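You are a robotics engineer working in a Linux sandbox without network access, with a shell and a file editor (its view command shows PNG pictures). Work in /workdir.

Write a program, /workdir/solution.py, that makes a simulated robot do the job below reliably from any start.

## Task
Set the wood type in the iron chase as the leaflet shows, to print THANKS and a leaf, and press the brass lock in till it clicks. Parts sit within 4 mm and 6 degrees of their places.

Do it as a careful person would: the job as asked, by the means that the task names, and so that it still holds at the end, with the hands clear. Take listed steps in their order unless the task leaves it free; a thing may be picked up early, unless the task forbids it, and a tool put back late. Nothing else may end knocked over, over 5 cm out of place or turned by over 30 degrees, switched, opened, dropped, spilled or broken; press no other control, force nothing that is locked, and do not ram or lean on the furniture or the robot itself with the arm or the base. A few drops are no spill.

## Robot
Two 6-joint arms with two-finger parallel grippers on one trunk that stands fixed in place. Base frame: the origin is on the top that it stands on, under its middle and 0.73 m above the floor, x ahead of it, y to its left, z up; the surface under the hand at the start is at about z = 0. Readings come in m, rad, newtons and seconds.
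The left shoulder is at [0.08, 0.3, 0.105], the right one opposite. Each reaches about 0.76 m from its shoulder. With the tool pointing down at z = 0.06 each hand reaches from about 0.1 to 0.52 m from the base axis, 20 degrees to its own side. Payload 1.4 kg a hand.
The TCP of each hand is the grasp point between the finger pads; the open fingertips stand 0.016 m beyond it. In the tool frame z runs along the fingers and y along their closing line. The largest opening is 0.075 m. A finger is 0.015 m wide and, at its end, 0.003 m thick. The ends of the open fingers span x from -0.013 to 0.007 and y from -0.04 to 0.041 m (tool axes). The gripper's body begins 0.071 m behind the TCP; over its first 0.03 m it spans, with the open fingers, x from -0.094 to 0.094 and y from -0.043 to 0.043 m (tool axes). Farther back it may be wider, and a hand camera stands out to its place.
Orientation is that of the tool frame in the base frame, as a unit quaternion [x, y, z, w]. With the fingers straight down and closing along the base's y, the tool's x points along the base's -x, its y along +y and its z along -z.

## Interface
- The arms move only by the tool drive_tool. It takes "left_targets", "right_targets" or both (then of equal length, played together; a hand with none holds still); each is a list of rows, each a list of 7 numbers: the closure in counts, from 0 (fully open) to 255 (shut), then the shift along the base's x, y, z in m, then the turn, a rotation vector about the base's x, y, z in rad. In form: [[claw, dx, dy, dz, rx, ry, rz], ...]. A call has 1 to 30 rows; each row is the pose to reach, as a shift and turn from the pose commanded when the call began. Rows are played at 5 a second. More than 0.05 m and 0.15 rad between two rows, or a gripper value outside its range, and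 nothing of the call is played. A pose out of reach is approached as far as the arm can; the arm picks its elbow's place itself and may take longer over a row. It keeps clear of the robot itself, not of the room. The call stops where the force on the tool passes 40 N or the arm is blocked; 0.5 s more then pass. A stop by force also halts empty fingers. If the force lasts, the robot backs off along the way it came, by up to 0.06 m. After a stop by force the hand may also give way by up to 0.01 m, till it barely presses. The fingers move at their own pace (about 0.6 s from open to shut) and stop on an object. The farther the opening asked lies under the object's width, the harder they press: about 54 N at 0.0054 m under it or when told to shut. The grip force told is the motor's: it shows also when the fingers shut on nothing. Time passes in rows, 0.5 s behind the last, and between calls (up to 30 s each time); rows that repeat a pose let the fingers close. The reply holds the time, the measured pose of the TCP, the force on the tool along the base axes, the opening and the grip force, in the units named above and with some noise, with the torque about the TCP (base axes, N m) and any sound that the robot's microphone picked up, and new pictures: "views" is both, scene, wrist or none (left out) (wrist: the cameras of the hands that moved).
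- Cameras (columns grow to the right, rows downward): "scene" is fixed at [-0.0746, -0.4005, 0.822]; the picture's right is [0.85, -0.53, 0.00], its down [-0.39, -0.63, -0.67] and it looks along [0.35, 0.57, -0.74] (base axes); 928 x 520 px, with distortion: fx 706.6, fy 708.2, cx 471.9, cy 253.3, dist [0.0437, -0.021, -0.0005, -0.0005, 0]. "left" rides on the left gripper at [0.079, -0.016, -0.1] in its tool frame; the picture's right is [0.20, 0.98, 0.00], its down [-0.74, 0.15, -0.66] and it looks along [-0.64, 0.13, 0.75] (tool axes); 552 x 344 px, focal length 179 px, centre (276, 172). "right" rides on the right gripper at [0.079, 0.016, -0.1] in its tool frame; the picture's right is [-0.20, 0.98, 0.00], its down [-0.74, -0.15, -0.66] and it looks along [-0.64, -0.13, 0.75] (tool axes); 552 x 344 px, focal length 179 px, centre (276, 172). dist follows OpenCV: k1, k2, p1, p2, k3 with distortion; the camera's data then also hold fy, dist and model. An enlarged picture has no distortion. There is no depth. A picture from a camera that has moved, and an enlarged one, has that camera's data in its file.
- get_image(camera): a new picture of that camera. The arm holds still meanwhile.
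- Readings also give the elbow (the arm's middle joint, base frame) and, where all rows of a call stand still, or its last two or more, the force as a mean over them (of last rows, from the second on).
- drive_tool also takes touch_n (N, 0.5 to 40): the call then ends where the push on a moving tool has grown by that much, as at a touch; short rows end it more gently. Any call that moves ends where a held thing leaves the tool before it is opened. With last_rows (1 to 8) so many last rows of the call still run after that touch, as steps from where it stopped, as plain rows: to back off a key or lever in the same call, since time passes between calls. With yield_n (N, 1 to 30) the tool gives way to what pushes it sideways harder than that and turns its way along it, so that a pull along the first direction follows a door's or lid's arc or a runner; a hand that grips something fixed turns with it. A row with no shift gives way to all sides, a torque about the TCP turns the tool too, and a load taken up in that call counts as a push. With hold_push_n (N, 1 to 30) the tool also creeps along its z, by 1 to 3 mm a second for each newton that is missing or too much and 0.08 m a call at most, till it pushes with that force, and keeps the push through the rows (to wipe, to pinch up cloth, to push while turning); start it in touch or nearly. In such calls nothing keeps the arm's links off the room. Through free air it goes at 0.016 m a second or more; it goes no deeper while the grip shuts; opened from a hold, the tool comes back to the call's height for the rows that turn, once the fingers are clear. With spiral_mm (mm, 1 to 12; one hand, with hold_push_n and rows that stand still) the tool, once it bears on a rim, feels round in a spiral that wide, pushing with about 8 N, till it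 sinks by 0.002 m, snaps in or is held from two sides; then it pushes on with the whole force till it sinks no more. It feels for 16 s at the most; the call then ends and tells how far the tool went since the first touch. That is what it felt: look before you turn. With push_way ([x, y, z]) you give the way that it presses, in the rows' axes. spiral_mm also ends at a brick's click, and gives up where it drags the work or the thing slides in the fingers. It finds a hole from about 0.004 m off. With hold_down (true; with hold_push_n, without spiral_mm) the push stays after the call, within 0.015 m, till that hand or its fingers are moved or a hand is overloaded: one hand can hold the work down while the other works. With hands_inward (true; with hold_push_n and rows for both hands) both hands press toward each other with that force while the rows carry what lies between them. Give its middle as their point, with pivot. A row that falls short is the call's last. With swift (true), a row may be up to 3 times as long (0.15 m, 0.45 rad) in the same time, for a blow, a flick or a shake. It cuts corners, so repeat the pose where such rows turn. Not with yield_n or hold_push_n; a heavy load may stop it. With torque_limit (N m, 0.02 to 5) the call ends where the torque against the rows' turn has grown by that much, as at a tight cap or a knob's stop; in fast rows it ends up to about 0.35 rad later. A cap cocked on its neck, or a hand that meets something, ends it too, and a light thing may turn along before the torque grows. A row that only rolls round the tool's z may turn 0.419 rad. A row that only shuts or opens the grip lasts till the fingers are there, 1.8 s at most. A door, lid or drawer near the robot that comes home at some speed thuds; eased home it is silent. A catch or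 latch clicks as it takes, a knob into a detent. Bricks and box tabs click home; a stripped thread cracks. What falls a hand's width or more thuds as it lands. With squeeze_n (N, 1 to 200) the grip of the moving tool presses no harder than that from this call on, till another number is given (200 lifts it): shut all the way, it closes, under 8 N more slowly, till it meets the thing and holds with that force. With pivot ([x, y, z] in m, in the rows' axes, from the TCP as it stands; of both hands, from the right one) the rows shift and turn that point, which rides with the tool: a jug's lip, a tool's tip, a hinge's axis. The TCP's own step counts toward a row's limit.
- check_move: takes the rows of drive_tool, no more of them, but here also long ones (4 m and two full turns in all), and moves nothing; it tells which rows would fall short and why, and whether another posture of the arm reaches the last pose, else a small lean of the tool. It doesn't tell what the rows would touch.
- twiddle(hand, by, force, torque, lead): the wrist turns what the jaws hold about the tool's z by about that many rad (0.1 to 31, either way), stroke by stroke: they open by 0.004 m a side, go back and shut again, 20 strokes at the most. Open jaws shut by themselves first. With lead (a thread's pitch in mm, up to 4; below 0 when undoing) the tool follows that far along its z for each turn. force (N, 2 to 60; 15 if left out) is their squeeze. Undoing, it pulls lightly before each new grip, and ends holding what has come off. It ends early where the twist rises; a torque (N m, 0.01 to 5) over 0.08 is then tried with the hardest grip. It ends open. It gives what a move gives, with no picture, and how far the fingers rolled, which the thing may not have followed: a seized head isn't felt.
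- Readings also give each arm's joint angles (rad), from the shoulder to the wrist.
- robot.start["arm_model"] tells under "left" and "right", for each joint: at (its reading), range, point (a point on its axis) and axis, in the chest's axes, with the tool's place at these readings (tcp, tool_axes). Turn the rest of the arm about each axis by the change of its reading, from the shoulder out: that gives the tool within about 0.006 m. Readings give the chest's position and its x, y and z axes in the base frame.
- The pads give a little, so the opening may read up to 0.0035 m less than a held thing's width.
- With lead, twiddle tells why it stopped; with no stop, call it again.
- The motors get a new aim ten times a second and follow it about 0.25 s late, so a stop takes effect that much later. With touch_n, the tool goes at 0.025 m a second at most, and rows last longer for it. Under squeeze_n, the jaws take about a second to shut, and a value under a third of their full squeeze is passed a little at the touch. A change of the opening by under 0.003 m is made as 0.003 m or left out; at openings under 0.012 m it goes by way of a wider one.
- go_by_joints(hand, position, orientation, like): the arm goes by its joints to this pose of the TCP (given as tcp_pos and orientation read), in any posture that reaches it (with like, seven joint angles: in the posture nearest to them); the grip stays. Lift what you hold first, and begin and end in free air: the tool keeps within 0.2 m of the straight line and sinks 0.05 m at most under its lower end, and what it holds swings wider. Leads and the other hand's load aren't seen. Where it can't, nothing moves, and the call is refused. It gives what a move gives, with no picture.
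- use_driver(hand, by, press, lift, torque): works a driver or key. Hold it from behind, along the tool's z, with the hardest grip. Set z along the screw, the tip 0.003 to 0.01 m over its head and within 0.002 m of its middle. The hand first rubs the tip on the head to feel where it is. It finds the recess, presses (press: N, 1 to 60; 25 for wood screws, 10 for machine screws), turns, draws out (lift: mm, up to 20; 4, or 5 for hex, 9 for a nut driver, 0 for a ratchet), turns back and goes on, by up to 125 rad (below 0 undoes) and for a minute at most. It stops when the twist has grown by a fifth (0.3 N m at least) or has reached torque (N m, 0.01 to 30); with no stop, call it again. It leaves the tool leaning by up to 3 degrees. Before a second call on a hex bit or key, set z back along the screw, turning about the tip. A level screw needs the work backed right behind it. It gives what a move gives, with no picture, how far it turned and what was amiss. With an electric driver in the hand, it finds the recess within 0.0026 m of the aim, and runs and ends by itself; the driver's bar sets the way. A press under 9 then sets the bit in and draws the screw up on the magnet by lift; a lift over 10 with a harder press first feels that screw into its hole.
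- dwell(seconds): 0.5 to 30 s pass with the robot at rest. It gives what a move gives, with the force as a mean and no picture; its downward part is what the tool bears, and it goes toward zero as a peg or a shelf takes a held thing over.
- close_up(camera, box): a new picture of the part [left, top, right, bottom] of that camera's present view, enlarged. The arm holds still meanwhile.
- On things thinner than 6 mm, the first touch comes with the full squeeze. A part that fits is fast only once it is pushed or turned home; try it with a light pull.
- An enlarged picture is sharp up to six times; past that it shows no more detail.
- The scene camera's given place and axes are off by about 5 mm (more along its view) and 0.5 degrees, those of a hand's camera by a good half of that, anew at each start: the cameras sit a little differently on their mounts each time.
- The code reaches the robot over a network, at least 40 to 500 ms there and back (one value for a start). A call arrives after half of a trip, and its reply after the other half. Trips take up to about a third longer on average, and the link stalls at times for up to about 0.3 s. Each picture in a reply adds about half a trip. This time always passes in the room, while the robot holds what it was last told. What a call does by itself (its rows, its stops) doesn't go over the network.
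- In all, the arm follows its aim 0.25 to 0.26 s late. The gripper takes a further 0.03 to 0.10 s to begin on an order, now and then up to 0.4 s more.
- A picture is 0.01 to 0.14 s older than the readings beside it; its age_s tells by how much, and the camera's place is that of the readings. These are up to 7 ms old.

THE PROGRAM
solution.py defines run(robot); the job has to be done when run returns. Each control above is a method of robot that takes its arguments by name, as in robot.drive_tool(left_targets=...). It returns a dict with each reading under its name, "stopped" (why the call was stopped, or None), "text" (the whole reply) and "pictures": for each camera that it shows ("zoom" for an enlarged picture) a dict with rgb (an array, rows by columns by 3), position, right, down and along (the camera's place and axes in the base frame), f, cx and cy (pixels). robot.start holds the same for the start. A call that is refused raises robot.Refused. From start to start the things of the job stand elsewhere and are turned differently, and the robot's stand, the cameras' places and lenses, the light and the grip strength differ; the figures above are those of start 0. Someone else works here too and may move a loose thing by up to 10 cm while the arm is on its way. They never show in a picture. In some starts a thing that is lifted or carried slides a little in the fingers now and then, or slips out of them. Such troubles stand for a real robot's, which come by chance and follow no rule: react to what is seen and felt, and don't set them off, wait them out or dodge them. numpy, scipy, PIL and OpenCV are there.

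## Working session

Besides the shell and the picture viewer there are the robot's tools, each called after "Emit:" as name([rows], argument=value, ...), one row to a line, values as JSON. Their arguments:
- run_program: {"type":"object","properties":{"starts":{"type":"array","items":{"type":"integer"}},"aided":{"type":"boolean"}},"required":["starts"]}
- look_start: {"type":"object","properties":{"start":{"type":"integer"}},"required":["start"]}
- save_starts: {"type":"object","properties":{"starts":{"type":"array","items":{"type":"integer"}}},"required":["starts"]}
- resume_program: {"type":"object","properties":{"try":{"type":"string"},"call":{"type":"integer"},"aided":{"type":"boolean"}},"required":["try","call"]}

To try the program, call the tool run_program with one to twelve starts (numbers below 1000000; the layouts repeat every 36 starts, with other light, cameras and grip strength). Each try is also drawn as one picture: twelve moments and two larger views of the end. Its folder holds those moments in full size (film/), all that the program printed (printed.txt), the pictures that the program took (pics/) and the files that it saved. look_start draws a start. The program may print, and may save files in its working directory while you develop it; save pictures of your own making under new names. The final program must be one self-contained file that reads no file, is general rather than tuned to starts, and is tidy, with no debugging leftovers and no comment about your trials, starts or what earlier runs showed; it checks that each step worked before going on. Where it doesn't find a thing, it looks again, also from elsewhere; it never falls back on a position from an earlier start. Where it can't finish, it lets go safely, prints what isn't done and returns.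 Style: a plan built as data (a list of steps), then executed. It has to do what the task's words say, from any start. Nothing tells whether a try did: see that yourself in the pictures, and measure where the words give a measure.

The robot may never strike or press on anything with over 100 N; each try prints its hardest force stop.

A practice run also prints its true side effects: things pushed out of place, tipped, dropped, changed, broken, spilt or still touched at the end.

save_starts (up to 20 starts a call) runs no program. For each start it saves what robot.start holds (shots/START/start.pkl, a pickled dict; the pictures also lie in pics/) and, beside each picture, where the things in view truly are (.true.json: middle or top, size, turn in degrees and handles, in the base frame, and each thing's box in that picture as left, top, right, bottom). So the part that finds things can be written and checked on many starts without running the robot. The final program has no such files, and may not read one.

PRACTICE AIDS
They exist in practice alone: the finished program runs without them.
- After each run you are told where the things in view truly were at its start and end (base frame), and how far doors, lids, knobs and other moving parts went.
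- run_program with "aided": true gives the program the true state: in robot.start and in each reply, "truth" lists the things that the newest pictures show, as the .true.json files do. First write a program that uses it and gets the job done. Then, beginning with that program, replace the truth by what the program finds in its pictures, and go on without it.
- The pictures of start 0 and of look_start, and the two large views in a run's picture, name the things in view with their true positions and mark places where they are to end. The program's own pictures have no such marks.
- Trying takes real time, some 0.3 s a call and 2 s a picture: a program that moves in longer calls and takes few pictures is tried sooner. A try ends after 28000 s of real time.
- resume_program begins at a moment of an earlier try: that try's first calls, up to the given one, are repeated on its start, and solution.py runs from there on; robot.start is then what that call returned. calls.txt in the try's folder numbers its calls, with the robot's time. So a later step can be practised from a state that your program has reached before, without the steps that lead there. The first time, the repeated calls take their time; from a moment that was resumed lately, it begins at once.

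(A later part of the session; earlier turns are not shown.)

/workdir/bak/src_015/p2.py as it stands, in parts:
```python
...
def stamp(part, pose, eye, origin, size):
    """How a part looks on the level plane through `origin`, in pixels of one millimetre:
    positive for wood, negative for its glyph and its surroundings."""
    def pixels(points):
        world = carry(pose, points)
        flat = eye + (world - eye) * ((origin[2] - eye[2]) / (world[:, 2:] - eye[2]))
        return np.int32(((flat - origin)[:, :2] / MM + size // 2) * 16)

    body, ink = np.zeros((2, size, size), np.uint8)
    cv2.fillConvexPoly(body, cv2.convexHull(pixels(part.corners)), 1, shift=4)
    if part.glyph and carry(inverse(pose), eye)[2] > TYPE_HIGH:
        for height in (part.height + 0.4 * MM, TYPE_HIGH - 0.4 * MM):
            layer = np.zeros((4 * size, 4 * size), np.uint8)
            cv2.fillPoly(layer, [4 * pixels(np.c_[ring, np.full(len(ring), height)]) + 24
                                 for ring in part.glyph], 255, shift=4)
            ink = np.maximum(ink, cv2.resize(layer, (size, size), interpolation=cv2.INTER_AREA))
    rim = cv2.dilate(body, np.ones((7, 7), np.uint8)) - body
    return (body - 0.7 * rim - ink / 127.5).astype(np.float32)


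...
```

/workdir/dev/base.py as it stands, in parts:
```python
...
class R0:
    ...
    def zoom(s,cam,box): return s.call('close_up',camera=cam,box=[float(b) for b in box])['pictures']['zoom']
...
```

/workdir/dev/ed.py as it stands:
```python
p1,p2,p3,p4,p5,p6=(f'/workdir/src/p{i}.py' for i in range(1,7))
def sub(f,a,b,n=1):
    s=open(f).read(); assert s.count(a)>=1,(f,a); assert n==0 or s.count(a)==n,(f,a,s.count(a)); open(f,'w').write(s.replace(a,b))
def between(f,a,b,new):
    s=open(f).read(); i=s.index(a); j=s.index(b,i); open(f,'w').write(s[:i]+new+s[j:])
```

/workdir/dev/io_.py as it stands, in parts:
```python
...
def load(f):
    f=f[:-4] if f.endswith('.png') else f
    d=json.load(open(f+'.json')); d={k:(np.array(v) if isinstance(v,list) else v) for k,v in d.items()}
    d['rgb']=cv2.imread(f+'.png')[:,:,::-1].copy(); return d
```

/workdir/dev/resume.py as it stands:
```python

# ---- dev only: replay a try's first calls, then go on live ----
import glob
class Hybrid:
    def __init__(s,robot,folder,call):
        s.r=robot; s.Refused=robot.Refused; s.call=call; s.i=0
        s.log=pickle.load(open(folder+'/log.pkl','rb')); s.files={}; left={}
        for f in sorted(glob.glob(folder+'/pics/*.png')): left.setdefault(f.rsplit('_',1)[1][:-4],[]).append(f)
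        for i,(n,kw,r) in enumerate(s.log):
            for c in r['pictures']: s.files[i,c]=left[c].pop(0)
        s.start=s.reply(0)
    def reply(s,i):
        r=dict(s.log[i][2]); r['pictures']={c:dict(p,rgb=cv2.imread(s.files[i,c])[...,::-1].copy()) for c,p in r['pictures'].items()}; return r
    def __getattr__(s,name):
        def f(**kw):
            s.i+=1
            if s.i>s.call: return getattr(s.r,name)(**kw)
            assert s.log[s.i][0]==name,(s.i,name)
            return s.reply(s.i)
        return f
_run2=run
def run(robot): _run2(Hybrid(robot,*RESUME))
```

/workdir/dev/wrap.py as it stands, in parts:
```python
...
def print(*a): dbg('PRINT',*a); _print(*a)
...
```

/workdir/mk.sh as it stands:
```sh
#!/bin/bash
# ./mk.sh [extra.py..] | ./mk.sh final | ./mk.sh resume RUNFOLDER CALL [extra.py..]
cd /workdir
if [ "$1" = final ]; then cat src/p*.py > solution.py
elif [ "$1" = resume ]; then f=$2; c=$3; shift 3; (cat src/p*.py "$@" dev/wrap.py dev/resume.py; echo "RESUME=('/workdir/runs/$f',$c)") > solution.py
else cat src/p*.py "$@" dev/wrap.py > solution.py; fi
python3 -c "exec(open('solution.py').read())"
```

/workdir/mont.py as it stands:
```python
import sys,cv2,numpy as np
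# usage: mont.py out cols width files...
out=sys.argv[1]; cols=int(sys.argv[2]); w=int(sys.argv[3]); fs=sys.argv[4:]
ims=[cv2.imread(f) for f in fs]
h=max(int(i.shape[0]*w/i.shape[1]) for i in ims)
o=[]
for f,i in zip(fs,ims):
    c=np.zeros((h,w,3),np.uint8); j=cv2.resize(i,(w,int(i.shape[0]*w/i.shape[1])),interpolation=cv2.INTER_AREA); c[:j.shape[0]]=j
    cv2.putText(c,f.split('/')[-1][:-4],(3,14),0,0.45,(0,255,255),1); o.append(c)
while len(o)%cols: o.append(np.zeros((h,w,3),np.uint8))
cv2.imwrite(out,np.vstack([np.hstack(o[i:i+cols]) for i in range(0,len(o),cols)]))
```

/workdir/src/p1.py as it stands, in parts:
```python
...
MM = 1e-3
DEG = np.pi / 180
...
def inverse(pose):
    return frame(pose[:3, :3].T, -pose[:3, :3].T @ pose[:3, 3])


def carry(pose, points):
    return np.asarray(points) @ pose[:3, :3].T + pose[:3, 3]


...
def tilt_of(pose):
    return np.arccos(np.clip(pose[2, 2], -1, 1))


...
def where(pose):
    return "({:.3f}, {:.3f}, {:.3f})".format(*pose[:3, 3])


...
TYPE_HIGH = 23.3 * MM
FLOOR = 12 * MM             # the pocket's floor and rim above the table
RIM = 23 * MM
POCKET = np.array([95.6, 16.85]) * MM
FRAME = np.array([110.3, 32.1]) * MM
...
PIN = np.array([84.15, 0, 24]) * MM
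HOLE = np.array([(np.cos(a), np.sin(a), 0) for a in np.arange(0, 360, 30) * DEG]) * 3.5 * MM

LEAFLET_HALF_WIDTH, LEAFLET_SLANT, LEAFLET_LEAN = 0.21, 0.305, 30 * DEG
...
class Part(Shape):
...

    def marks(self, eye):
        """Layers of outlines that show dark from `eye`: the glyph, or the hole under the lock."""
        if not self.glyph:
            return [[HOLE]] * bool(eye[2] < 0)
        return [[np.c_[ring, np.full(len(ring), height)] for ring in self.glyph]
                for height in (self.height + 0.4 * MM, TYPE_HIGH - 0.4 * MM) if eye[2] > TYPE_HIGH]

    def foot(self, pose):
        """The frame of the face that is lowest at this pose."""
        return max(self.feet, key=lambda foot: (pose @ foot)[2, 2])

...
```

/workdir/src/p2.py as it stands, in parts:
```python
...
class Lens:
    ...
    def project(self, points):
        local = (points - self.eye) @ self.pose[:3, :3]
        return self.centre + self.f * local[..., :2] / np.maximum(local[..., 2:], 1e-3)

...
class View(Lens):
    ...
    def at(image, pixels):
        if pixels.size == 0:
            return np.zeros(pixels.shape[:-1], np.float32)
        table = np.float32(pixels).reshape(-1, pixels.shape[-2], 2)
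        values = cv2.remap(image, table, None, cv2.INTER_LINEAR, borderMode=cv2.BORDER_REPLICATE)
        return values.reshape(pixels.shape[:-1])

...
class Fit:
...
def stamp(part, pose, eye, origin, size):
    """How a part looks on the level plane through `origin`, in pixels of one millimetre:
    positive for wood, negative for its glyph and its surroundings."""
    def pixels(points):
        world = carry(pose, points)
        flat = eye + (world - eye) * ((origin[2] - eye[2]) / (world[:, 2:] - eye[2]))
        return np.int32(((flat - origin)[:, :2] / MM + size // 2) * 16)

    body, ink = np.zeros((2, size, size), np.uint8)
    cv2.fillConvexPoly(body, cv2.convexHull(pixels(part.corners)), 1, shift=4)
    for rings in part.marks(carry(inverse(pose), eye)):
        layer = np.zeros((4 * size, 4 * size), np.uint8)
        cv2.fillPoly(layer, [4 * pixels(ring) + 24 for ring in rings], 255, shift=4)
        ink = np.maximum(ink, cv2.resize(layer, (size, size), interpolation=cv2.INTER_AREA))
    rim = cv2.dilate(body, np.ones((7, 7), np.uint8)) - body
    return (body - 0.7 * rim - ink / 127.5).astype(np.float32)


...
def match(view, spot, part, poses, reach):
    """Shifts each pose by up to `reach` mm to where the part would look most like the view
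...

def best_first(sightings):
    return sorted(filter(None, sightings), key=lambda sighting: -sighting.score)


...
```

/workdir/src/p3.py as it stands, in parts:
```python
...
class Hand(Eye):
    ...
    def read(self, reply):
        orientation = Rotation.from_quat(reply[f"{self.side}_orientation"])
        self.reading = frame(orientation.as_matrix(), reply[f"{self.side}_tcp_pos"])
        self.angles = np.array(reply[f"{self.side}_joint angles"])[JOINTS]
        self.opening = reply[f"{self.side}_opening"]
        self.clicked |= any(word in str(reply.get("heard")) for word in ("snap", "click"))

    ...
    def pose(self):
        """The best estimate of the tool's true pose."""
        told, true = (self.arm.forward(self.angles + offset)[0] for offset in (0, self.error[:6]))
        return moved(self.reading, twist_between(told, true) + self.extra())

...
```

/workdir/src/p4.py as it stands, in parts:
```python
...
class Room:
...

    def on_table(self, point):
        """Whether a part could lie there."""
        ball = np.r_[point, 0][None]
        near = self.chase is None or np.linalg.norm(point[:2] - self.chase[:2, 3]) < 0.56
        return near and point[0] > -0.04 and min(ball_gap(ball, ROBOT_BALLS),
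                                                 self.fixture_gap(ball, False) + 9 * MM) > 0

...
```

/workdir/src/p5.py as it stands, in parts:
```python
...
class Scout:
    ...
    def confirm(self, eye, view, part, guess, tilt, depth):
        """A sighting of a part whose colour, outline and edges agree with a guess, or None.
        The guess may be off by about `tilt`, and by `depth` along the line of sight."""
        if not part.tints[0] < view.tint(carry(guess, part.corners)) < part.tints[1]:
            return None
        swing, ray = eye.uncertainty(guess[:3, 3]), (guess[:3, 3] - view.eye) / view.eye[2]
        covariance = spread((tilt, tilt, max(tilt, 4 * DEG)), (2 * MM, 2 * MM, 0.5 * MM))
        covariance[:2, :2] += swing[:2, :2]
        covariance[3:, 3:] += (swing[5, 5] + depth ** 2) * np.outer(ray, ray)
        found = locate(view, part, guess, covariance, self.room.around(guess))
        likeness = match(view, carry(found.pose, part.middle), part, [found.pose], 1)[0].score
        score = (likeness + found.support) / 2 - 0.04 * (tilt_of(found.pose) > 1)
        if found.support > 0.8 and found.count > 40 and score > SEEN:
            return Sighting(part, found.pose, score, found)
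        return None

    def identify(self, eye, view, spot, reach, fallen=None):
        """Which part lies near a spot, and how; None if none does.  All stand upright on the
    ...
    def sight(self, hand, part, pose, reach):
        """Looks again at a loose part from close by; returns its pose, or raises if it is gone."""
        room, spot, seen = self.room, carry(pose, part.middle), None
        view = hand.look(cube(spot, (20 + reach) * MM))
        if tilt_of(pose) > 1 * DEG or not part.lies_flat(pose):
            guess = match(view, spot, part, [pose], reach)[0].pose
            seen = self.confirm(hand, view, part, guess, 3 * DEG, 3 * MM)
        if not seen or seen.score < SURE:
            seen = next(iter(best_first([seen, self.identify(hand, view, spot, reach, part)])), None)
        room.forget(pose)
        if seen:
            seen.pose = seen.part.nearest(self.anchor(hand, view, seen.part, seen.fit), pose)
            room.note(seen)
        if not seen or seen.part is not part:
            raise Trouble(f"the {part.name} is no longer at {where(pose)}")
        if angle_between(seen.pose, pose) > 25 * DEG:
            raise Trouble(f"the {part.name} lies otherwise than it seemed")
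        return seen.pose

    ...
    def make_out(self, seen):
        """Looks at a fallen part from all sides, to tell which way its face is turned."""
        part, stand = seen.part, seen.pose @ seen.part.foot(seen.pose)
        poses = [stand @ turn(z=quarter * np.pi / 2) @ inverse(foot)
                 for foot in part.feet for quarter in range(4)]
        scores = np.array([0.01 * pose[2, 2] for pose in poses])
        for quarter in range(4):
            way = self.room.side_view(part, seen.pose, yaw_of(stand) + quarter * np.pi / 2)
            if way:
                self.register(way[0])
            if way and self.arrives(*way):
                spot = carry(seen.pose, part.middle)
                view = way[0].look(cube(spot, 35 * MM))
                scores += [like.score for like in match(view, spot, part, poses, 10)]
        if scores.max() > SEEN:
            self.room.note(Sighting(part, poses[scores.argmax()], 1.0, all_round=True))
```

```bash
cd /workdir && sed -n '/===== T/,$p' runs/021_start0/dbg.txt | grep -vE "^\[[0-9]+\]   id " | cut -c1-190 | head -90
```

```text
[605] ===== T 
[606] plan T (433,315,0 128d t0) left y0 lean15 w32/32 g8 c0 e1.0 via None cpu 52
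[623]   watch T:1.00/156 T:0.99/151 LIFTED 0.031 (429,316,50 127d t1) held [-0.4 -0.4 -0.1  0.3  0.4  0.5] lag [ 1.0 -0.9  1.8]
[628]   watch ch:0.98/182 ch:0.98/131 H:1.00/111 inch [-0.3 -0.6  0.5 61.4  2.1 50.6] held [-0.4 -0.4 -0.1  0.3  0.4  0.5] lag [0.0 0.0 0.0]
[629] PRINT inject T ['chase', -4, 0, 18, 0] (346,59,42 -90d t1)
[632] PRINT T: injected slip; trying again
[635] plan T (347,58,13 -89d t1) left y0 lean1 w32/32 g8 c0 e0.1 via None cpu 54
[655]   watch T:0.86/68 T:1.00/96 LIFTED 0.0311 (346,57,54 -89d t3) held [-0.6 -8.6  0.7 -1.8  0.0  0.9] lag [0.5 0.2 2.5]
[659]   watch ch:0.95/183 ch:0.93/197 H:1.00/145 inch [ 0.9 -0.9  0.1 61.1  0.9 56.2] held [-0.6 -8.6  0.7 -1.8  0.0  0.9] lag [0.0 0.0 0.0]
[661]   watch ch:0.88/120 H:0.99/139 inch [-0.3  0.5 -0.0 64.8  0.4 40.6] held [-0.6 -8.6  0.7 -1.8  0.0  0.9] lag [ 0.1 -0.1  0.4]
[663]   watch ch:0.87/116 H:1.00/139 inch [-0.3  0.5  0.0 64.8  0.5 35.1] held [-0.5 -8.6  0.7 -1.8  0.0  0.9] lag [-0.2  0.0 -0.8]
[665]   watch ch:0.88/111 H:0.99/138 inch [-0.3  0.6 -0.0 64.4 -0.0 29.6] held [-0.5 -8.6  0.7 -1.8  0.0  0.9] lag [-0.3 -0.3 -0.5]
[667]   watch ch:0.87/118 H:0.99/109 inch [-0.3  0.4 -0.0 64.4 -0.2 17.9] held [-0.5 -8.6  0.7 -1.8  0.0  0.9] lag [ 0.2 -0.4 -0.4]
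[670]   watch ch:0.92/102 H:1.00/94 inch [ 0.3 -0.6 -0.2 59.4 -0.2 13.0] held [-0.5 -8.6  0.7 -1.8  0.1  0.9] lag [-0.3  7.4  1.8]
[673]   watch ch:0.92/130 H:1.00/66 inch [ 0.3 -0.5 -0.2 59.7 -0.2 12.6] held [-0.5 -8.6  0.7 -1.8  0.1  0.9] lag [ 0.2  5.3 -3.8]
[679]   faults [] ch:0.88/212 ch:0.87/190 H:1.00/106 T:0.94/51 H [-0.1 -0.1  0.2 -0.3 -0.2  0.3] T [ 0.3 -0.2  0.2 -0.3  0.0  0.5]
[685]   faults [] ch:0.90/436 ch:0.98/600 leaf:0.96/110 S:0.99/66 K:0.97/70 N:1.00/99 leaf [ 0.3 -0.3 -0.2  0.4 -0.6  1.9] S [-0.1 -0.5 -0.3  0.2 -0.7  1.9] K [-0.1  0.1  0.1 -0.2 -0.5  1.3]
[689]   faults [] ch:0.85/433 ch:0.99/722 A:1.00/77 H:1.00/63 T:1.00/69 A [-0.5  0.9  0.6 -0.2 -0.5  1.3] H [-0.0  0.1  0.3  0.1  0.0  1.0] T [-0.4 -0.1  0.6 -0.1 -0.2  1.4]
[690] ===== lock 
[691] plan lock (262,246,0 41d t0) left y0 lean0 w32/32 g8 c0 e0.0 via None cpu 60
[703]   watch lock:1.00/152 LIFTED 0.0315 (256,246,49 42d t1) held [-0.1 -0.8  0.1  0.9  0.3 -0.5] lag [-0.7 -0.1  2.1]
[706] TEXT left hand out of reach, approached as far as the arm can: row 6 (row 6: the arm would meet the robot's body; short by 0.001 m and 
[706] PRINT inject lock ['table', -60, 0, 0] (257,242,49 -17d t26)
[709] PRINT lock: injected slip; trying again
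[726]   make_out (285,232,0 162d t0) -> (285,232,0 162d t0) up [0.0 0.0 1.0] TRUE lock [277 225  11] -18d t90
[726] plan lock (285,232,0 162d t0) left y180 lean0 w32/32 g8 c0 e0.0 via None cpu 61
[737]   watch lock:1.00/162 LIFTED 0.0316 (280,235,48 162d t0) held [ 0.0 -0.4 -0.1 -0.1  0.3  0.1] lag [ 2.1 -1.1  4.6]
[742]   watch ch:0.96/167 ch:0.90/131 T:1.00/98 inch [ 0.0 -0.5  0.3 85.6 -1.3 49.8] held [ 0.0 -0.4 -0.2 -0.1  0.3  0.2] lag [0.0 0.0 0.0]
[744]   watch ch:0.93/110 T:0.99/84 inch [ 0.0  0.2 -0.1 84.3 -0.3 42.1] held [ 0.0 -0.4 -0.2 -0.1  0.3  0.2] lag [ 0.0  0.1 -1.1]
[746]   watch ch:0.90/119 T:0.97/90 inch [-0.1  0.3 -0.2 83.9 -0.7 33.6] held [ 0.0 -0.4 -0.2 -0.1  0.3  0.2] lag [ 0.6 -0.2 -0.7]
[748]   watch ch:0.84/109 T:0.98/64 inch [ 0.1  0.1 -0.2 85.5  0.7 31.0] held [ 0.0 -0.5 -0.2 -0.1  0.3  0.2] lag [-0.2  1.1 -1.7]
[750]   watch ch:0.87/104 T:0.98/58 inch [-0.1  0.4 -0.2 83.1 -0.7 25.8] held [ 0.0 -0.5 -0.2 -0.1  0.3  0.2] lag [0.3 0.2 0.5]
[752]   watch ch:0.85/106 T:1.00/46 inch [-0.1  0.4 -0.3 83.3 -0.8 25.8] held [ 0.0 -0.5 -0.2 -0.0  0.3  0.2] lag [ 1.2 -0.4  0.5]
[754]   watch ch:0.83/103 T:1.00/53 inch [-0.0  0.4 -0.3 83.5 -0.4 26.1] held [ 0.0 -0.5 -0.2 -0.0  0.3  0.2] lag [ 1.6 -0.7  0.2]
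[756]   watch ch:0.93/94 T:1.00/42 inch [ 0.3  0.0 -0.3 84.9  1.1 23.2] held [ 0.0 -0.5 -0.2 -0.1  0.3  0.2] lag [-0.1  0.5 -5.1]
[758]   watch ch:0.80/102 T:1.00/45 inch [ 0.7 -0.3 -0.3 85.3  0.9 23.0] held [ 0.0 -0.5 -0.2 -0.1  0.3  0.2] lag [-1.2  1.7 -7.0]
[760]   watch ch:0.86/107 T:1.00/49 inch [ 1.0 -0.6 -0.0 84.9  0.9 23.1] held [ 0.0 -0.5 -0.2 -0.1  0.3  0.2] lag [-2.3  2.5 -9.1]
[762]   watch ch:0.88/110 T:1.00/49 inch [ 1.2 -1.0 -0.2 85.0  0.9 23.1] held [ 0.0 -0.5 -0.2 -0.1  0.3  0.2] lag [ -3.1   3.3 -11.2]
[766]   watch ch:0.86/115 T:0.97/95 inch [ 1.3 -0.7 -0.2 84.5  1.4 33.8] held [ 0.0 -0.5 -0.2 -0.1  0.3  0.2] lag [-0.5 -0.2  1.0]
[768]   watch ch:0.84/116 T:1.00/77 inch [ 0.3 -0.5 -0.2 84.0  0.2 42.6] held [ 0.0 -0.5 -0.2 -0.1  0.3  0.2] lag [-0.8 -0.7 -0.6]
[770]   watch ch:0.82/113 T:0.97/77 inch [ 0.4 -0.5 -0.2 84.6  0.5 36.2] held [ 0.0 -0.5 -0.2 -0.1  0.3  0.2] lag [-1.1 -0.0 -3.0]
[772]   watch ch:0.91/113 T:1.00/69 inch [ 0.3 -0.3 -0.2 83.4 -0.5 29.0] held [ 0.0 -0.5 -0.2 -0.1  0.3  0.2] lag [-0.4 -0.5 -2.0]
[774]   watch ch:0.83/105 T:1.00/45 inch [ 0.3 -0.4 -0.3 83.8 -0.4 28.3] held [ 0.0 -0.5 -0.2 -0.1  0.3  0.2] lag [-0.0 -0.5 -2.4]
[776]   watch ch:0.76/98 T:1.00/59 inch [ 0.6 -0.6 -0.2 84.7  1.2 22.9] held [ 0.0 -0.5 -0.2 -0.1  0.3  0.2] lag [-1.2  0.2 -7.2]
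[778]   watch ch:0.85/106 T:1.00/76 inch [ 0.8 -0.7  0.1 84.7  1.0 22.9] held [ 0.0 -0.5 -0.2 -0.1  0.3  0.2] lag [-2.2  1.0 -9.1]
[780]   watch ch:0.87/108 T:1.00/51 inch [ 1.2 -1.2  0.1 84.9  1.0 23.0] held [ 0.0 -0.5 -0.2 -0.1  0.3  0.2] lag [ -2.9   1.9 -11.2]
[782]   watch ch:0.90/113 T:1.00/50 inch [ 1.4 -1.4  0.1 84.9  1.1 22.9] held [ 0.0 -0.5 -0.2 -0.1  0.3  0.2] lag [ -4.1   2.8 -13.1]
[786]   watch ch:0.88/106 T:0.96/79 inch [ 1.6 -1.6 -0.2 84.7  1.1 33.9] held [ 0.0 -0.5 -0.2 -0.1  0.3  0.2] lag [-0.8  0.1  0.6]
[788]   watch ch:0.85/122 T:1.00/73 inch [ 0.3 -0.1 -0.2 83.7  0.4 41.4] held [ 0.0 -0.5 -0.2 -0.1  0.3  0.2] lag [-1.0 -0.4 -0.0]
[790]   watch ch:0.83/114 T:0.96/70 inch [ 0.3 -0.1 -0.1 83.7  0.2 35.2] held [ 0.0 -0.5 -0.2 -0.1  0.3  0.2] lag [-0.8 -0.4 -1.3]
[792]   watch ch:0.92/163 T:1.00/65 inch [ 0.1 -0.1 -0.1 83.6 -0.6 29.4] held [ 0.0 -0.5 -0.2 -0.1  0.3  0.2] lag [-0.1 -0.8 -0.7]
[794]   watch ch:0.90/109 T:1.00/65 inch [ 0.1 -0.1 -0.1 83.3 -0.5 28.9] held [ 0.0 -0.6 -0.2 -0.1  0.3  0.2] lag [ 0.1 -1.5 -1.6]
[796]   watch ch:0.82/107 T:1.00/66 inch [ 0.4 -0.3 -0.1 84.5  0.3 27.5] held [ 0.0 -0.6 -0.2 -0.1  0.3  0.2] lag [-0.0 -0.9 -2.1]
[798]   watch ch:0.83/109 T:1.00/63 inch [ 0.4 -0.3 -0.1 84.5  0.2 27.5] held [ 0.0 -0.6 -0.2 -0.1  0.3  0.2] lag [-0.2 -0.4 -2.6]
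[800]   watch ch:0.91/113 T:1.00/64 inch [ 0.2 -0.1 -0.1 83.3 -0.7 24.9] held [ 0.0 -0.5 -0.2 -0.1  0.3  0.2] lag [ 0.4 -1.0 -0.3]
[802]   watch ch:0.78/101 T:0.98/41 inch [ 0.0 -0.1 -0.0 84.1  0.3 24.7] held [ 0.0 -0.6 -0.2 -0.1  0.3  0.2] lag [-0.1 -0.8 -0.1]
[804]   watch ch:0.96/95 T:1.00/54 inch [ 0.3 -0.2 -0.1 85.3  0.7 22.8] held [ 0.0 -0.5 -0.2 -0.1  0.3  0.2] lag [-1.0  0.4 -4.9]
[806]   watch ch:0.82/104 T:1.00/76 inch [ 0.6 -0.6 -0.1 85.3  0.5 22.9] held [ 0.0 -0.5 -0.2 -0.1  0.3  0.3] lag [-1.7  1.4 -6.9]
[808]   watch ch:0.86/108 T:1.00/53 inch [ 0.9 -0.9  0.1 85.3  0.5 22.9] held [ 0.0 -0.5 -0.2 -0.1  0.3  0.3] lag [-2.1  2.8 -8.9]
[810]   watch ch:0.91/115 T:1.00/49 inch [ 1.0 -1.1  0.1 84.3  0.5 23.2] held [ 0.0 -0.6 -0.2 -0.1  0.3  0.3] lag [ -2.8   3.1 -11.2]
[814]   watch ch:0.84/105 T:0.98/96 inch [ 1.4 -1.2  0.0 85.2  1.1 34.7] held [ 0.0 -0.6 -0.2 -0.2  0.3  0.3] lag [-0.9  0.2  0.1]
[816]   watch ch:0.83/116 T:0.99/69 inch [-0.2  0.0  0.0 84.4 -0.2 42.0] held [ 0.0 -0.6 -0.2 -0.1  0.3  0.3] lag [-0.9  0.4 -1.0]
[818]   watch ch:0.84/108 T:0.96/77 inch [-0.2  0.0 -0.1 83.7 -0.9 34.7] held [ 0.0 -0.6 -0.2 -0.1  0.3  0.3] lag [ 0.0  0.0 -1.7]
[820]   watch ch:0.78/98 T:1.00/42 inch [-0.3  0.2 -0.0 83.1 -0.2 29.6] held [ 0.0 -0.6 -0.2 -0.1  0.3  0.3] lag [ 0.1 -0.6 -1.4]
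[822]   watch ch:0.85/111 T:1.00/38 H:1.00/84 inch [-0.1 -0.1 -0.1 84.1  0.5 28.5] held [ 0.0 -0.6 -0.2 -0.1  0.3  0.3] lag [-0.4 -0.4 -1.9]
[824]   watch ch:0.88/101 T:0.97/34 H:0.99/84 inch [-0.0 -0.2 -0.1 84.6  0.7 23.0] held [ 0.0 -0.6 -0.2 -0.1  0.3  0.3] lag [-1.0  0.3 -6.7]
[826]   watch ch:0.80/102 T:1.00/49 inch [ 0.2 -0.3 -0.2 84.7  0.7 22.9] held [ 0.0 -0.6 -0.2 -0.2  0.3  0.3] lag [-1.6  1.1 -8.7]
[828]   watch ch:0.78/99 T:1.00/54 inch [ 0.5 -0.5 -0.1 84.6  0.7 23.0] held [ 0.0 -0.6 -0.2 -0.2  0.3  0.3] lag [ -2.1   1.8 -10.8]
[830]   watch ch:0.86/107 T:1.00/50 inch [ 0.7 -0.8  0.0 84.5  0.7 22.9] held [ 0.0 -0.6 -0.2 -0.2  0.3  0.3] lag [ -2.6   2.4 -12.7]
[833] PRINT lock: the lock stays on the chase's rim; trying again
[838]   is_free True (250,68,0 30d t0)
[861]   make_out (250,68,0 30d t0) -> (250,68,0 30d t0) up [0.0 0.0 1.0] TRUE lock [243  62  11] 29d t90
[861] plan lock (250,68,0 30d t0) left y0 lean0 w32/32 g8 c0 e0.0 via None cpu 69
[876]   watch lock:1.00/152 LIFTED 0.0316 (248,71,50 30d t1) held [ 0.2  0.1 -0.3  0.8  0.2 -0.3] lag [-1.4 -0.4  3.7]
[880]   watch ch:0.99/164 ch:0.86/127 T:1.00/59 inch [-0.9  0.2  0.2 83.0 -0.6 53.2] held [ 0.2  0.1 -0.3  0.9  0.2 -0.3] lag [0.0 0.0 0.0]
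[882]   watch ch:0.87/118 T:0.96/80 inch [-0.3  0.1 -0.2 84.2 -1.1 36.9] held [ 0.2  0.1 -0.3  0.9  0.2 -0.3] lag [0.7 0.6 3.5]
[884]   watch ch:0.89/104 T:0.98/94 inch [ 0.0 -0.1 -0.1 84.9 -0.2 35.2] held [ 0.2  0.1 -0.3  0.9  0.2 -0.3] lag [0.6 0.8 2.2]
[886]   watch ch:0.92/161 T:1.00/101 inch [ 0.2 -0.0 -0.1 85.1 -0.3 30.3] held [ 0.2  0.1 -0.3  0.9  0.2 -0.3] lag [0.6 1.7 2.0]
[888]   watch ch:0.89/105 T:0.98/52 inch [ 0.2 -0.1 -0.3 84.5 -0.3 27.8] held [ 0.2  0.1 -0.3  0.9  0.2 -0.2] lag [0.6 2.1 2.0]
[890]   watch ch:0.89/114 T:1.00/63 inch [ 0.0 -0.0 -0.3 84.1 -0.9 27.0] held [ 0.2  0.1 -0.3  0.9  0.2 -0.2] lag [1.7 1.9 1.9]
[892]   watch ch:0.90/107 T:1.00/68 inch [ 0.0  0.0 -0.3 84.0 -0.2 26.6] held [ 0.2  0.1 -0.3  0.8  0.2 -0.2] lag [1.6 1.6 2.4]
[894]   watch ch:0.81/104 T:1.00/60 inch [ 0.5 -0.4 -0.3 84.7  0.6 22.7] held [ 0.2  0.1 -0.3  0.8  0.2 -0.2] lag [ 1.3  2.1 -2.3]
[896]   watch ch:0.83/106 T:1.00/60 inch [ 0.7 -0.5 -0.3 84.7  0.6 22.7] held [ 0.2  0.1 -0.3  0.8  0.2 -0.2] lag [ 0.7  2.7 -4.2]
[898]   watch ch:0.86/111 T:1.00/65 inch [ 0.7 -0.5 -0.1 84.5  0.6 22.7] held [ 0.2  0.1 -0.3  0.8  0.2 -0.2] lag [-0.2  3.2 -6.1]
[900]   watch ch:0.87/111 T:1.00/53 inch [ 0.8 -0.7  0.1 84.7  0.6 22.6] held [ 0.2  0.1 -0.3  0.8  0.2 -0.2] lag [-0.8  3.8 -8.0]
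[904]   watch ch:0.91/121 T:0.98/97 inch [ 0.9 -0.7 -0.0 84.2  0.4 30.6] held [ 0.2  0.1 -0.3  0.8  0.2 -0.1] lag [0.5 0.2 3.5]
[906]   watch ch:0.83/121 T:1.00/74 inch [ 0.3 -0.0  0.1 85.0  0.8 43.6] held [ 0.2  0.0 -0.3  0.9  0.2 -0.1] lag [-0.2  1.4  0.8]
[908]   watch ch:0.88/101 T:0.99/97 inch [ 0.3 -0.0  0.1 84.1  0.2 34.9] held [ 0.2  0.0 -0.3  0.8  0.2 -0.1] lag [-0.7  1.0  0.1]
[910]   watch ch:0.83/110 T:0.97/77 inch [ 0.4 -0.1  0.1 84.4  0.0 30.7] held [ 0.2  0.0 -0.3  0.8  0.3 -0.1] lag [ 0.3  1.5 -0.6]
[912]   watch ch:0.87/104 T:1.00/67 inch [ 0.4 -0.1  0.1 84.5  0.3 28.0] held [ 0.2  0.0 -0.3  0.8  0.3 -0.1] lag [-0.2  2.0 -0.7]
```

```bash
cd /workdir && cat > dev/pics.py <<'E'
import sys,pickle,glob,os
run,a,b=sys.argv[1],int(sys.argv[2]),int(sys.argv[3])
L=pickle.load(open(f'runs/{run}/log.pkl','rb')); F=sorted(glob.glob(f'runs/{run}/pics/*zoom.png'),key=lambda f:int(os.path.basename(f).split('_')[0]))
calls=[i for i,l in enumerate(L) if l[0]=='close_up']
sel=[(c,f) for c,f in zip(calls,F) if a<=c<=b]
print([(c,os.path.basename(f)[:4]) for c,f in sel],len(calls),len(F))
os.system(f"python3 mont.py m.png {sys.argv[4] if len(sys.argv)>4 else 3} {sys.argv[5] if len(sys.argv)>5 else 480} "+' '.join(f for c,f in sel))
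E
python3 dev/pics.py 021_start0 709 726; sed -n '/inject lock/,/plan lock/p' runs/021_start0/dbg.txt | cut -c1-250 | head
```

```text
[(712, '768_'), (716, '772_'), (719, '776_'), (723, '780_'), (726, '783_')] 1375 1375
[706] PRINT inject lock ['table', -60, 0, 0] (257,242,49 -17d t26)
[709] PRINT lock: injected slip; trying again
[712]   id left {lock0.74} lock:1.00/147 -> lock 0.96 (285,232,-0 162d t1) TRUE lock [277 225  11] -18d t90
[726]   make_out (285,232,0 162d t0) -> (285,232,0 162d t0) up [0.0 0.0 1.0] TRUE lock [277 225  11] -18d t90
[726] plan lock (285,232,0 162d t0) left y180 lean0 w32/32 g8 c0 e0.0 via None cpu 61
```

View /workdir/m.png

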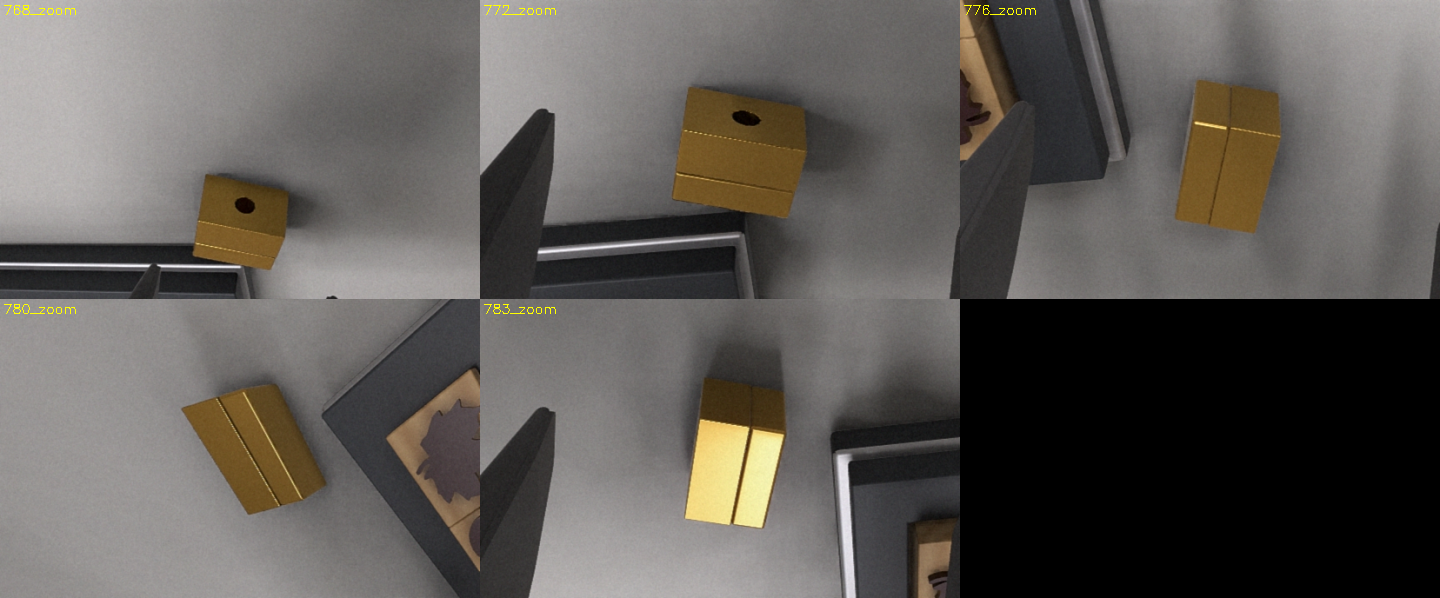

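```bash
cd /workdir && python3 - <<'E'
exec(open('dev/ed.py').read())
between(p1,'    def marks(self, eye):','    def foot(self, pose):','')
sub(p1,'''HOLE = np.array([(np.cos(a), np.sin(a), 0) for a in np.arange(0, 360, 30) * DEG]) * 3.5 * MM
''','')
sub(p2,'''    for rings in part.marks(carry(inverse(pose), eye)):
        layer = np.zeros((4 * size, 4 * size), np.uint8)
        cv2.fillPoly(layer, [4 * pixels(ring) + 24 for ring in rings], 255, shift=4)
        ink = np.maximum(ink, cv2.resize(layer, (size, size), interpolation=cv2.INTER_AREA))
''','''    if part.glyph and carry(inverse(pose), eye)[2] > TYPE_HIGH:
        for height in (part.height + 0.4 * MM, TYPE_HIGH - 0.4 * MM):
            rings = [4 * pixels(np.c_[ring, np.full(len(ring), height)]) + 24 for ring in part.glyph]
            layer = cv2.fillPoly(np.zeros((4 * size, 4 * size), np.uint8), rings, 255, shift=4)
            ink = np.maximum(ink, cv2.resize(layer, (size, size), interpolation=cv2.INTER_AREA))
''')
sub(p2,'''def best_first(sightings):''','''def hole_shows(view, seen):
    """Above 0 if the hole under the lock shows dark, below 0 if it should show but does not."""
    if seen.part.glyph or carry(inverse(seen.pose), view.eye)[2] > -30 * MM:
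        return 0.0
    circle = np.array([(np.cos(way), np.sin(way), 0) for way in np.arange(0, 360, 30) * DEG])
    hole, brass = (view.at(view.light, view.project(carry(seen.pose, radius * circle))).mean()
                   for radius in (1.5 * MM, 7 * MM))
    return 0.7 - hole / (brass + 1)


def best_first(sightings):''')
sub(p5,'''                scores += [like.score for like in match(view, spot, part, poses, 10)]''','''                scores += [like.score + hole_shows(view, like)
                           for like in match(view, spot, part, poses, 10)]''')
sub(p5,'scores = np.array([0.01 * pose[2, 2] for pose in poses])','scores = np.array([0.03 * pose[2, 2] for pose in poses])')
E
sed -n '/inject A/,/===== H/p' runs/021_start16/dbg.txt | grep -v watch | cut -c1-260 | sed -E 's/(A|H|T|lock):0\.[0-6][0-9]\/[0-9]+ //g' | head -60
```

```text
[524] PRINT inject A ['chase', 0, 16, 20, 0] (364,95,43 -90d t0)
[527] PRINT A: injected slip; trying again
[530]   id left {lock0.65 T0.36} <0.68t90 0.68t90 0.66t90> A:0.97/33 A:0.96/48 A:0.70/43 A:0.96/48 A:0.96/49 A:0.72/48 A:1.00/37 -> A 0.77 (334,96,27 90d t92) TRUE a [336  89  28] -90d t90
[530] plan A (334,96,27 90d t92) left y180 lean2 w23/23 g8 c0 e0.0 via (244,126,16 30d t90) cpu 36
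[536]   id left ch:0.94/273 A:0.72/66 {lock0.84 T0.51} <0.80t80 0.78t80 0.74t99> A:0.75/104 A:0.74/107 A:1.00/53 A:1.00/53 A:0.99/81 A:0.98/82 A:0.95/41 A:1.00/62 A:0.79/119 A:0.74/116 -> A 0.89 (358,83,21 -90d t96) TRUE a [336  89  28] -90d t90
[536] PRINT A: the A lies otherwise than it seemed; trying again
[537] plan A (358,83,21 -90d t96) left y-30 lean8 w23/23 g8 c0 e0.7 via (244,101,16 30d t90) cpu 38
[541]   id left ch:0.87/266 {lock0.79 T0.63} <0.80t80 0.80t80 0.79t100> A:0.75/43 A:0.84/37 -> None at [346.0  82.4] TRUE a [336  89  28] -90d t90
[541] PRINT A: the A is no longer at (0.358, 0.083, 0.021); trying again
[543]   id left {lock0.78 T0.63} <0.81t80 0.81t80 0.79t100> A:0.74/78 A:0.78/59 -> None at [346.0  82.4] TRUE a [336  89  28] -90d t90
[544] study left (341,90,68 93d t173) reg True chase (349,116,0 -90d t0) leaflet (450,122,0 6d t0) walls [489] [0.34, 0.38]
[545]   id left {lock0.77 T0.65} T:0.73/55 <0.81t80 0.81t80 0.79t100> -> None at [354.0  80.0] TRUE a [336  89  28] -90d t90
[546] study scene  reg True chase (349,116,0 -90d t0) leaflet (450,122,0 6d t0) walls [489] [0.34, 0.38]
[550] study left (266,95,111 135d t180) reg True chase (349,116,0 -90d t0) leaflet (450,122,0 6d t0) walls [489] [0.34, 0.38]
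[551]   id left {lock0.51 T0.43} <0.61t118 0.60t108 0.60t118> A:0.70/47 A:0.95/77 A:0.77/54 A:0.76/53 A:0.73/63 A:0.70/58 A:0.87/74 -> A 0.76 (358,94,24 -90d t91) TRUE a [336  89  28] -90d t90
[552]   id left {lock0.23 T0.14} <0.24t72 0.24t72 0.24t74> -> None at [ 258.0 -350.0] TRUE large silicone mat [ 360 -490    1] -90d t0
[572]   make_out (365,92,16 -90d t90) -> (365,92,16 -90d t90) up [-1.0  0.0  0.0] TRUE a [336  89  28] -90d t90
[572] plan A (365,92,16 -90d t90) left y0 lean0 w23/23 g8 c1.5 e1.8 via (250,128,16 0d t90) cpu 44
[577]   id left ch:0.93/241 A:0.94/101 {lock0.79 T0.50} <0.78t80 0.78t80 0.75t100> A:0.87/65 A:0.87/65 A:0.79/104 A:0.81/104 A:0.85/76 A:0.87/69 A:0.93/107 A:0.92/98 A:0.90/69 A:0.89/47 -> A 0.80 (336,84,21 -90d t84) TRUE a [336  89  28] -90d t90
[577] PRINT A: the A lies otherwise than it seemed; trying again
[578] plan A (336,84,21 -90d t84) left y30 lean6 w23/23 g8 c0 e0.1 via (256,81,16 30d t90) cpu 46
[582]   id left ch:0.88/315 {lock0.77 T0.57} <0.80t80 0.80t80 0.79t100> A:0.72/81 -> None at [347.8  84.7] TRUE a [336  89  28] -90d t90
[582] PRINT A: the A is no longer at (0.336, 0.084, 0.021); trying again
[584]   id left {lock0.77 T0.58} <0.83t80 0.83t80 0.80t100> A:0.70/110 -> None at [347.8  84.7] TRUE a [336  89  28] -90d t90
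[585] study left (345,90,68 94d t174) reg True chase (349,116,0 -90d t0) leaflet (450,122,0 6d t0) walls [489] [0.34, 0.38]
[586]   id left {lock0.79 T0.60} <0.82t80 0.82t80 0.82t100> -> None at [352.0  82.0] TRUE a [336  89  28] -90d t90
[587] study scene  reg True chase (349,116,0 -90d t0) leaflet (450,122,0 6d t0) walls [489] [0.34, 0.38]
[591] study left (266,94,112 135d t179) reg True chase (349,116,0 -90d t0) leaflet (450,122,0 6d t0) walls [489] [0.34, 0.38]
[592]   id left {lock0.50 T0.44} <0.60t118 0.59t108 0.59t54> A:0.71/40 A:0.96/78 A:0.75/50 A:0.75/50 A:0.96/77 -> A 0.78 (358,94,24 -90d t91) TRUE a [336  89  28] -90d t90
[593]   id left {lock0.20 T0.12} <0.24t72 0.24t72 0.23t118> -> None at [ 254.0 -352.0] TRUE large silicone mat [ 360 -490    1] -90d t0
[612]   make_out (365,92,16 -90d t90) -> (365,92,16 -90d t90) up [-1.0  0.0  0.0] TRUE a [336  89  28] -90d t90
[612] plan A (365,92,16 -90d t90) left y0 lean0 w23/23 g8 c1.5 e1.8 via (250,128,16 0d t90) cpu 53
[617]   id left ch:0.93/247 A:0.96/110 {lock0.79 T0.50} <0.78t81 0.78t81 0.78t99> A:0.99/72 A:0.89/70 A:0.80/79 A:0.80/76 A:0.88/71 A:0.70/76 A:0.72/97 A:0.88/71 A:0.83/77 -> A 0.85 (334,92,25 90d t91) TRUE a [336  89  28] -90d t90
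[617] PRINT A: the A lies otherwise than it seemed; trying again
[618] plan A (334,92,25 90d t91) left y-165 lean2 w23/23 g8 c0 e0.0 via (244,101,16 30d t90) cpu 55
[622]   id left ch:0.96/275 A:0.84/99 {lock0.80 T0.54} <0.80t80 0.79t80 0.77t99> A:0.72/103 A:0.75/101 A:1.00/28 A:1.00/31 A:0.72/41 A:1.00/21 A:0.81/100 A:1.00/43 A:1.00/41 A:0.83/111 -> A 0.87 (358,79,15 83d t93) TRUE a [336  89  28] -90d t90
[622] PRINT A: the A lies otherwise than it seemed; trying again
[623] plan A (358,79,15 83d t93) left y142 lean5 w23/23 g4 c3 e4.0 via (250,79,16 0d t90) cpu 56
[628]   id left ch:0.96/292 {lock0.79 T0.54} <0.83t80 0.83t80 0.81t100> A:0.76/87 A:0.77/89 A:0.74/87 A:0.79/88 A:0.94/66 A:0.94/72 A:0.71/95 -> A 0.80 (356,94,27 89d t91) TRUE a [336  89  28] -90d t90
[628] PRINT A: the A lies otherwise than it seemed; trying again
[628] PRINT set: the A could not be taken; trying again
[629] ===== A 
[630] plan A (356,94,27 89d t91) right y90 lean31 w26/26 g4 c5 e7.1 via (250,111,7 -0d t24) cpu 58
[638]   sight ch:1.00/408 A:1.00/87 (356,97,27 90d t90) TRUE iron chase [340 110  12] -90d t0
[641]   sight A:1.00/96 (357,96,25 90d t89) TRUE iron chase [340 110  12] -90d t0
[651]   is_free True (250,111,7 -0d t24)
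[658] plan A (253,113,0 -0d t0) left y0 lean0 w32/32 g8 c0 e0.0 via None cpu 58
[665]   id left {A0.75 T0.52} A:0.91/187 <0.64t0 0.55t18 0.52t18> A:0.93/191 A:0.92/91 A:0.96/199 A:0.70/142 A:0.93/191 -> A 0.87 (250,106,-1 176d t3) TRUE a [242 101  12] 177d t0
[665] PRINT A: the A lies otherwise than it seemed; trying again
[666] plan A (250,107,0 176d t0) left y180 lean15 w32/32 g8 c0 e0.3 via None cpu 60
[669]   id left {A0.72 T0.45} A:1.00/205 -> A 0.87 (248,109,-1 177d t1) TRUE a [242 101  12] 177d t0
[671]   id left {A0.75 T0.44} A:0.92/186 <0.70t0 0.53t18 0.50t18> A:0.85/169 A:0.73/114 A:0.93/185 A:0.77/153 A:0.77/147 A:1.00/11 A:0.91/181 -> A 0.85 (248,108,-0 177d t2) TRUE a [242 101  12] 177d t0
[702]   faults [] ch:0.99/337 ch:0.98/122 N:1.00/105 A:0.99/130 N [ 0.1  0.1  0.2 -0.5  0.4  0.3] A [-0.3 -1.0  1.3 -2.8  0.2  1.0]
[703] ===== H 
```

```bash
cd /workdir && python3 - <<'E'
exec(open('dev/ed.py').read())
sub(p4,'''    def on_table(self, point):''','''    def sunk(self, part, pose):
        """How deep a part at this pose would stick in the chase."""
        points = carry(inverse(self.chase) @ pose, part.points)
        pocket, iron = ((np.abs(points[:, :2]) < half).all(1)
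                        for half in (POCKET + 2.5 * MM, FRAME - 2.5 * MM))
        return (np.where(pocket, FLOOR, RIM) - points[:, 2])[iron].max(initial=0)

    def on_table(self, point):''')
sub(p5,'''        score = (likeness + found.support) / 2 - 0.04 * (tilt_of(found.pose) > 1)
''','''        score = ((likeness + found.support) / 2 - 0.04 * (tilt_of(found.pose) > 1)
                 - 30 * max(0, self.room.sunk(part, found.pose) - 3 * MM))
''')
sub(p5,'''            seen = next(iter(best_first([seen, self.identify(hand, view, spot, reach, part)])), None)
''','''            other = self.identify(hand, view, spot, reach, part)
            seen = other if not seen or (other and other.score > seen.score + 0.05) else seen
''')
E
cat > dev/inject.json <<'E'
[{"leaf": ["chase", 0, 12, 18, 0], "K": ["chase", 0, -14, 18, 0], "A": ["chase", 0, 16, 20, 0], "T": ["chase", -20, 0, 18, 0], "lock": ["table", -60, 0, 0]}, {"S": ["chase", -25, 8, 25, 0], "N": ["chase", 5, 13, 25, 30], "H": ["chase", -60, 4, 20, 60], "lock": ["chase", 0, 12, 18, 0]}]
E
./mk.sh dev/inject.py
```

```text
(no output)
```

Emit:
run_program(starts=[3,17], aided=true)

```text
start 3: the program ran to its end; ended at 859 s after 538 calls; force stops 0; side effects: none; picture: runs/022_start3/film.png
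truly, at the start (base frame, m): leaf block middle [0.259, 0.179, 0.012], turned -60.0 degrees; letter s block middle [0.407, 0.247, 0.012], turned -179.0 degrees; letter n block middle [0.266, 0.305, 0.012], turned -61.0 degrees; letter a block middle [0.384, -0.008, 0.012], turned -4.0 degrees; letter h block middle [0.303, 0.467, 0.012], turned 176.0 degrees; letter t block middle [0.314, 0.516, 0.012], turned 178.0 degrees; brass lock middle [0.399, 0.088, 0.011], turned 16.0 degrees; iron chase middle [0.34, 0.26, 0.012], turned -90.0 degrees; leaf frame middle [0.36, -0.342, 0.006], turned -90.0 degrees; large silicone mat middle [0.36, -0.34, 0.001], turned -90.0 degrees; thanks type leaflet middle [0.577, 0.352, 0.133], turned -99.0 degrees; leaf pane middle [0.365, -0.157, 0.01], turned -165.0 degrees; leaf pane middle [0.48, -0.157, 0.01], turned 35.0 degrees; leaf pane middle [0.25, -0.179, 0.01], turned 74.0 degrees; leaf pane middle [0.345, -0.085, 0.01], turned 91.0 degrees; leaf pane middle [0.345, -0.526, 0.01], turned 38.0 degrees
truly, at the end (base frame, m): leaf block middle [0.34, 0.34, 0.024], turned -90.0 degrees; letter s block middle [0.34, 0.315, 0.024], turned 90.0 degrees; letter k block middle [0.341, 0.294, 0.024], turned -90.0 degrees; letter n block middle [0.34, 0.271, 0.024], turned -90.0 degrees; letter a block middle [0.34, 0.247, 0.024], turned -90.0 degrees; letter h block middle [0.34, 0.222, 0.024], turned -90.0 degrees; letter t block middle [0.34, 0.2, 0.024], turned -90.0 degrees; brass lock middle [0.34, 0.176, 0.023], turned -90.0 degrees; iron chase middle [0.34, 0.26, 0.012], turned -90.0 degrees; leaf frame middle [0.36, -0.342, 0.006], turned -90.0 degrees; large silicone mat middle [0.36, -0.34, 0.001], turned -90.0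 degrees; leaf pane middle [0.25, -0.179, 0.01], turned 74.0 degrees; leaf pane middle [0.365, -0.157, 0.01], turned -165.0 degrees; leaf pane middle [0.237, -0.091, 0.01], turned 89.0 degrees; leaf pane middle [0.244, -0.508, 0.01], turned -94.0 degrees; leaf pane middle [0.345, -0.085, 0.01], turned 91.0 degrees
S: injected slip; trying again
N: injected slip; trying again
A: there is less room around the A than it seemed; trying again
H: injected slip; trying again
lock: injected slip; trying again
The type is set and the lock has clicked home.

start 17: the program ran to its end; ended at 1038 s after 898 calls; force stops 0; side effects: none; picture: runs/022_start17/film.png
truly, at the start (base frame, m): leaf block middle [0.401, 0.269, 0.012], turned -90.0 degrees; letter s block middle [0.294, -0.132, 0.012], turned -37.0 degrees; letter k block middle [0.27, 0.162, 0.012], turned 152.0 degrees; letter n block middle [0.167, -0.121, 0.012], turned -156.0 degrees; letter a block middle [0.397, -0.088, 0.012], turned 175.0 degrees; letter h block middle [0.193, -0.037, 0.012], turned -95.0 degrees; letter t block middle [0.415, 0.014, 0.012], turned 118.0 degrees; brass lock middle [0.176, 0.326, 0.011], turned 36.0 degrees; leaf pane middle [0.365, -0.307, 0.01], turned -165.0 degrees; leaf pane middle [0.48, -0.307, 0.01], turned 35.0 degrees; leaf pane middle [0.345, -0.235, 0.01], turned 91.0 degrees; leaf pane middle [0.479, -0.228, 0.01], turned 134.0 degrees; leaf pane middle [0.25, -0.329, 0.01], turned 74.0 degrees; leaf pane middle [0.237, -0.241, 0.01], turned 89.0 degrees; iron chase middle [0.34, 0.11, 0.012], turned -90.0 degrees; thanks type leaflet middle [0.581, 0.154, 0.133], turned -96.0 degrees
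truly, at the end (base frame, m): leaf block middle [0.34, 0.19, 0.024], turned -90.0 degrees; letter s block middle [0.34, 0.165, 0.024], turned -90.0 degrees; letter k block middle [0.34, 0.144, 0.024], turned -90.0 degrees; letter n block middle [0.34, 0.121, 0.024], turned -90.0 degrees; letter a block middle [0.34, 0.096, 0.024], turned -90.0 degrees; letter h block middle [0.34, 0.072, 0.024], turned -90.0 degrees; letter t block middle [0.34, 0.05, 0.024], turned -90.0 degrees; brass lock middle [0.34, 0.026, 0.023], turned -90.0 degrees; leaf pane middle [0.25, -0.329, 0.01], turned 74.0 degrees; leaf pane middle [0.237, -0.241, 0.01], turned 89.0 degrees; leaf pane middle [0.365, -0.307, 0.01], turned -165.0 degrees; leaf pane middle [0.345, -0.235, 0.01], turned 91.0 degrees; iron chase middle [0.34, 0.11, 0.012], turned -90.0 degrees; large silicone mat middle [0.36, -0.49, 0.001], turned -90.0 degrees; leaf frame middle [0.36, -0.492, 0.006], turned -90.0 degrees; leaf pane middle [0.48, -0.307, 0.01], turned 35.0 degrees
leaf: injected slip; trying again
K: injected slip; trying again
K: the fingers closed to 0.022 m on the K; trying again
K: the K lies otherwise than it seemed; trying again
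K: the K lies otherwise than it seemed; trying again
K: the right hand has no clear way to (0.233, 0.193, 0.031); trying again
K: the right arm stopped in row 14 (right hand): the held thing left the tool; the commanded pose is now the measured one; trying again
set: the K could not be taken; trying again
A: injected slip; trying again
A: there is less room around the A than it seemed; trying again
T: injected slip; trying again
T: the left arm stopped in row 4 (left hand): the held thing left the tool; the commanded pose is now the measured one; trying again
lock: injected slip; trying again
lock: the left hand has no clear way to (0.238, 0.218, 0.026); trying again
lock: the left hand has no clear way to (0.250, 0.230, 0.026); trying again
The type is set and the lock has clicked home.
```

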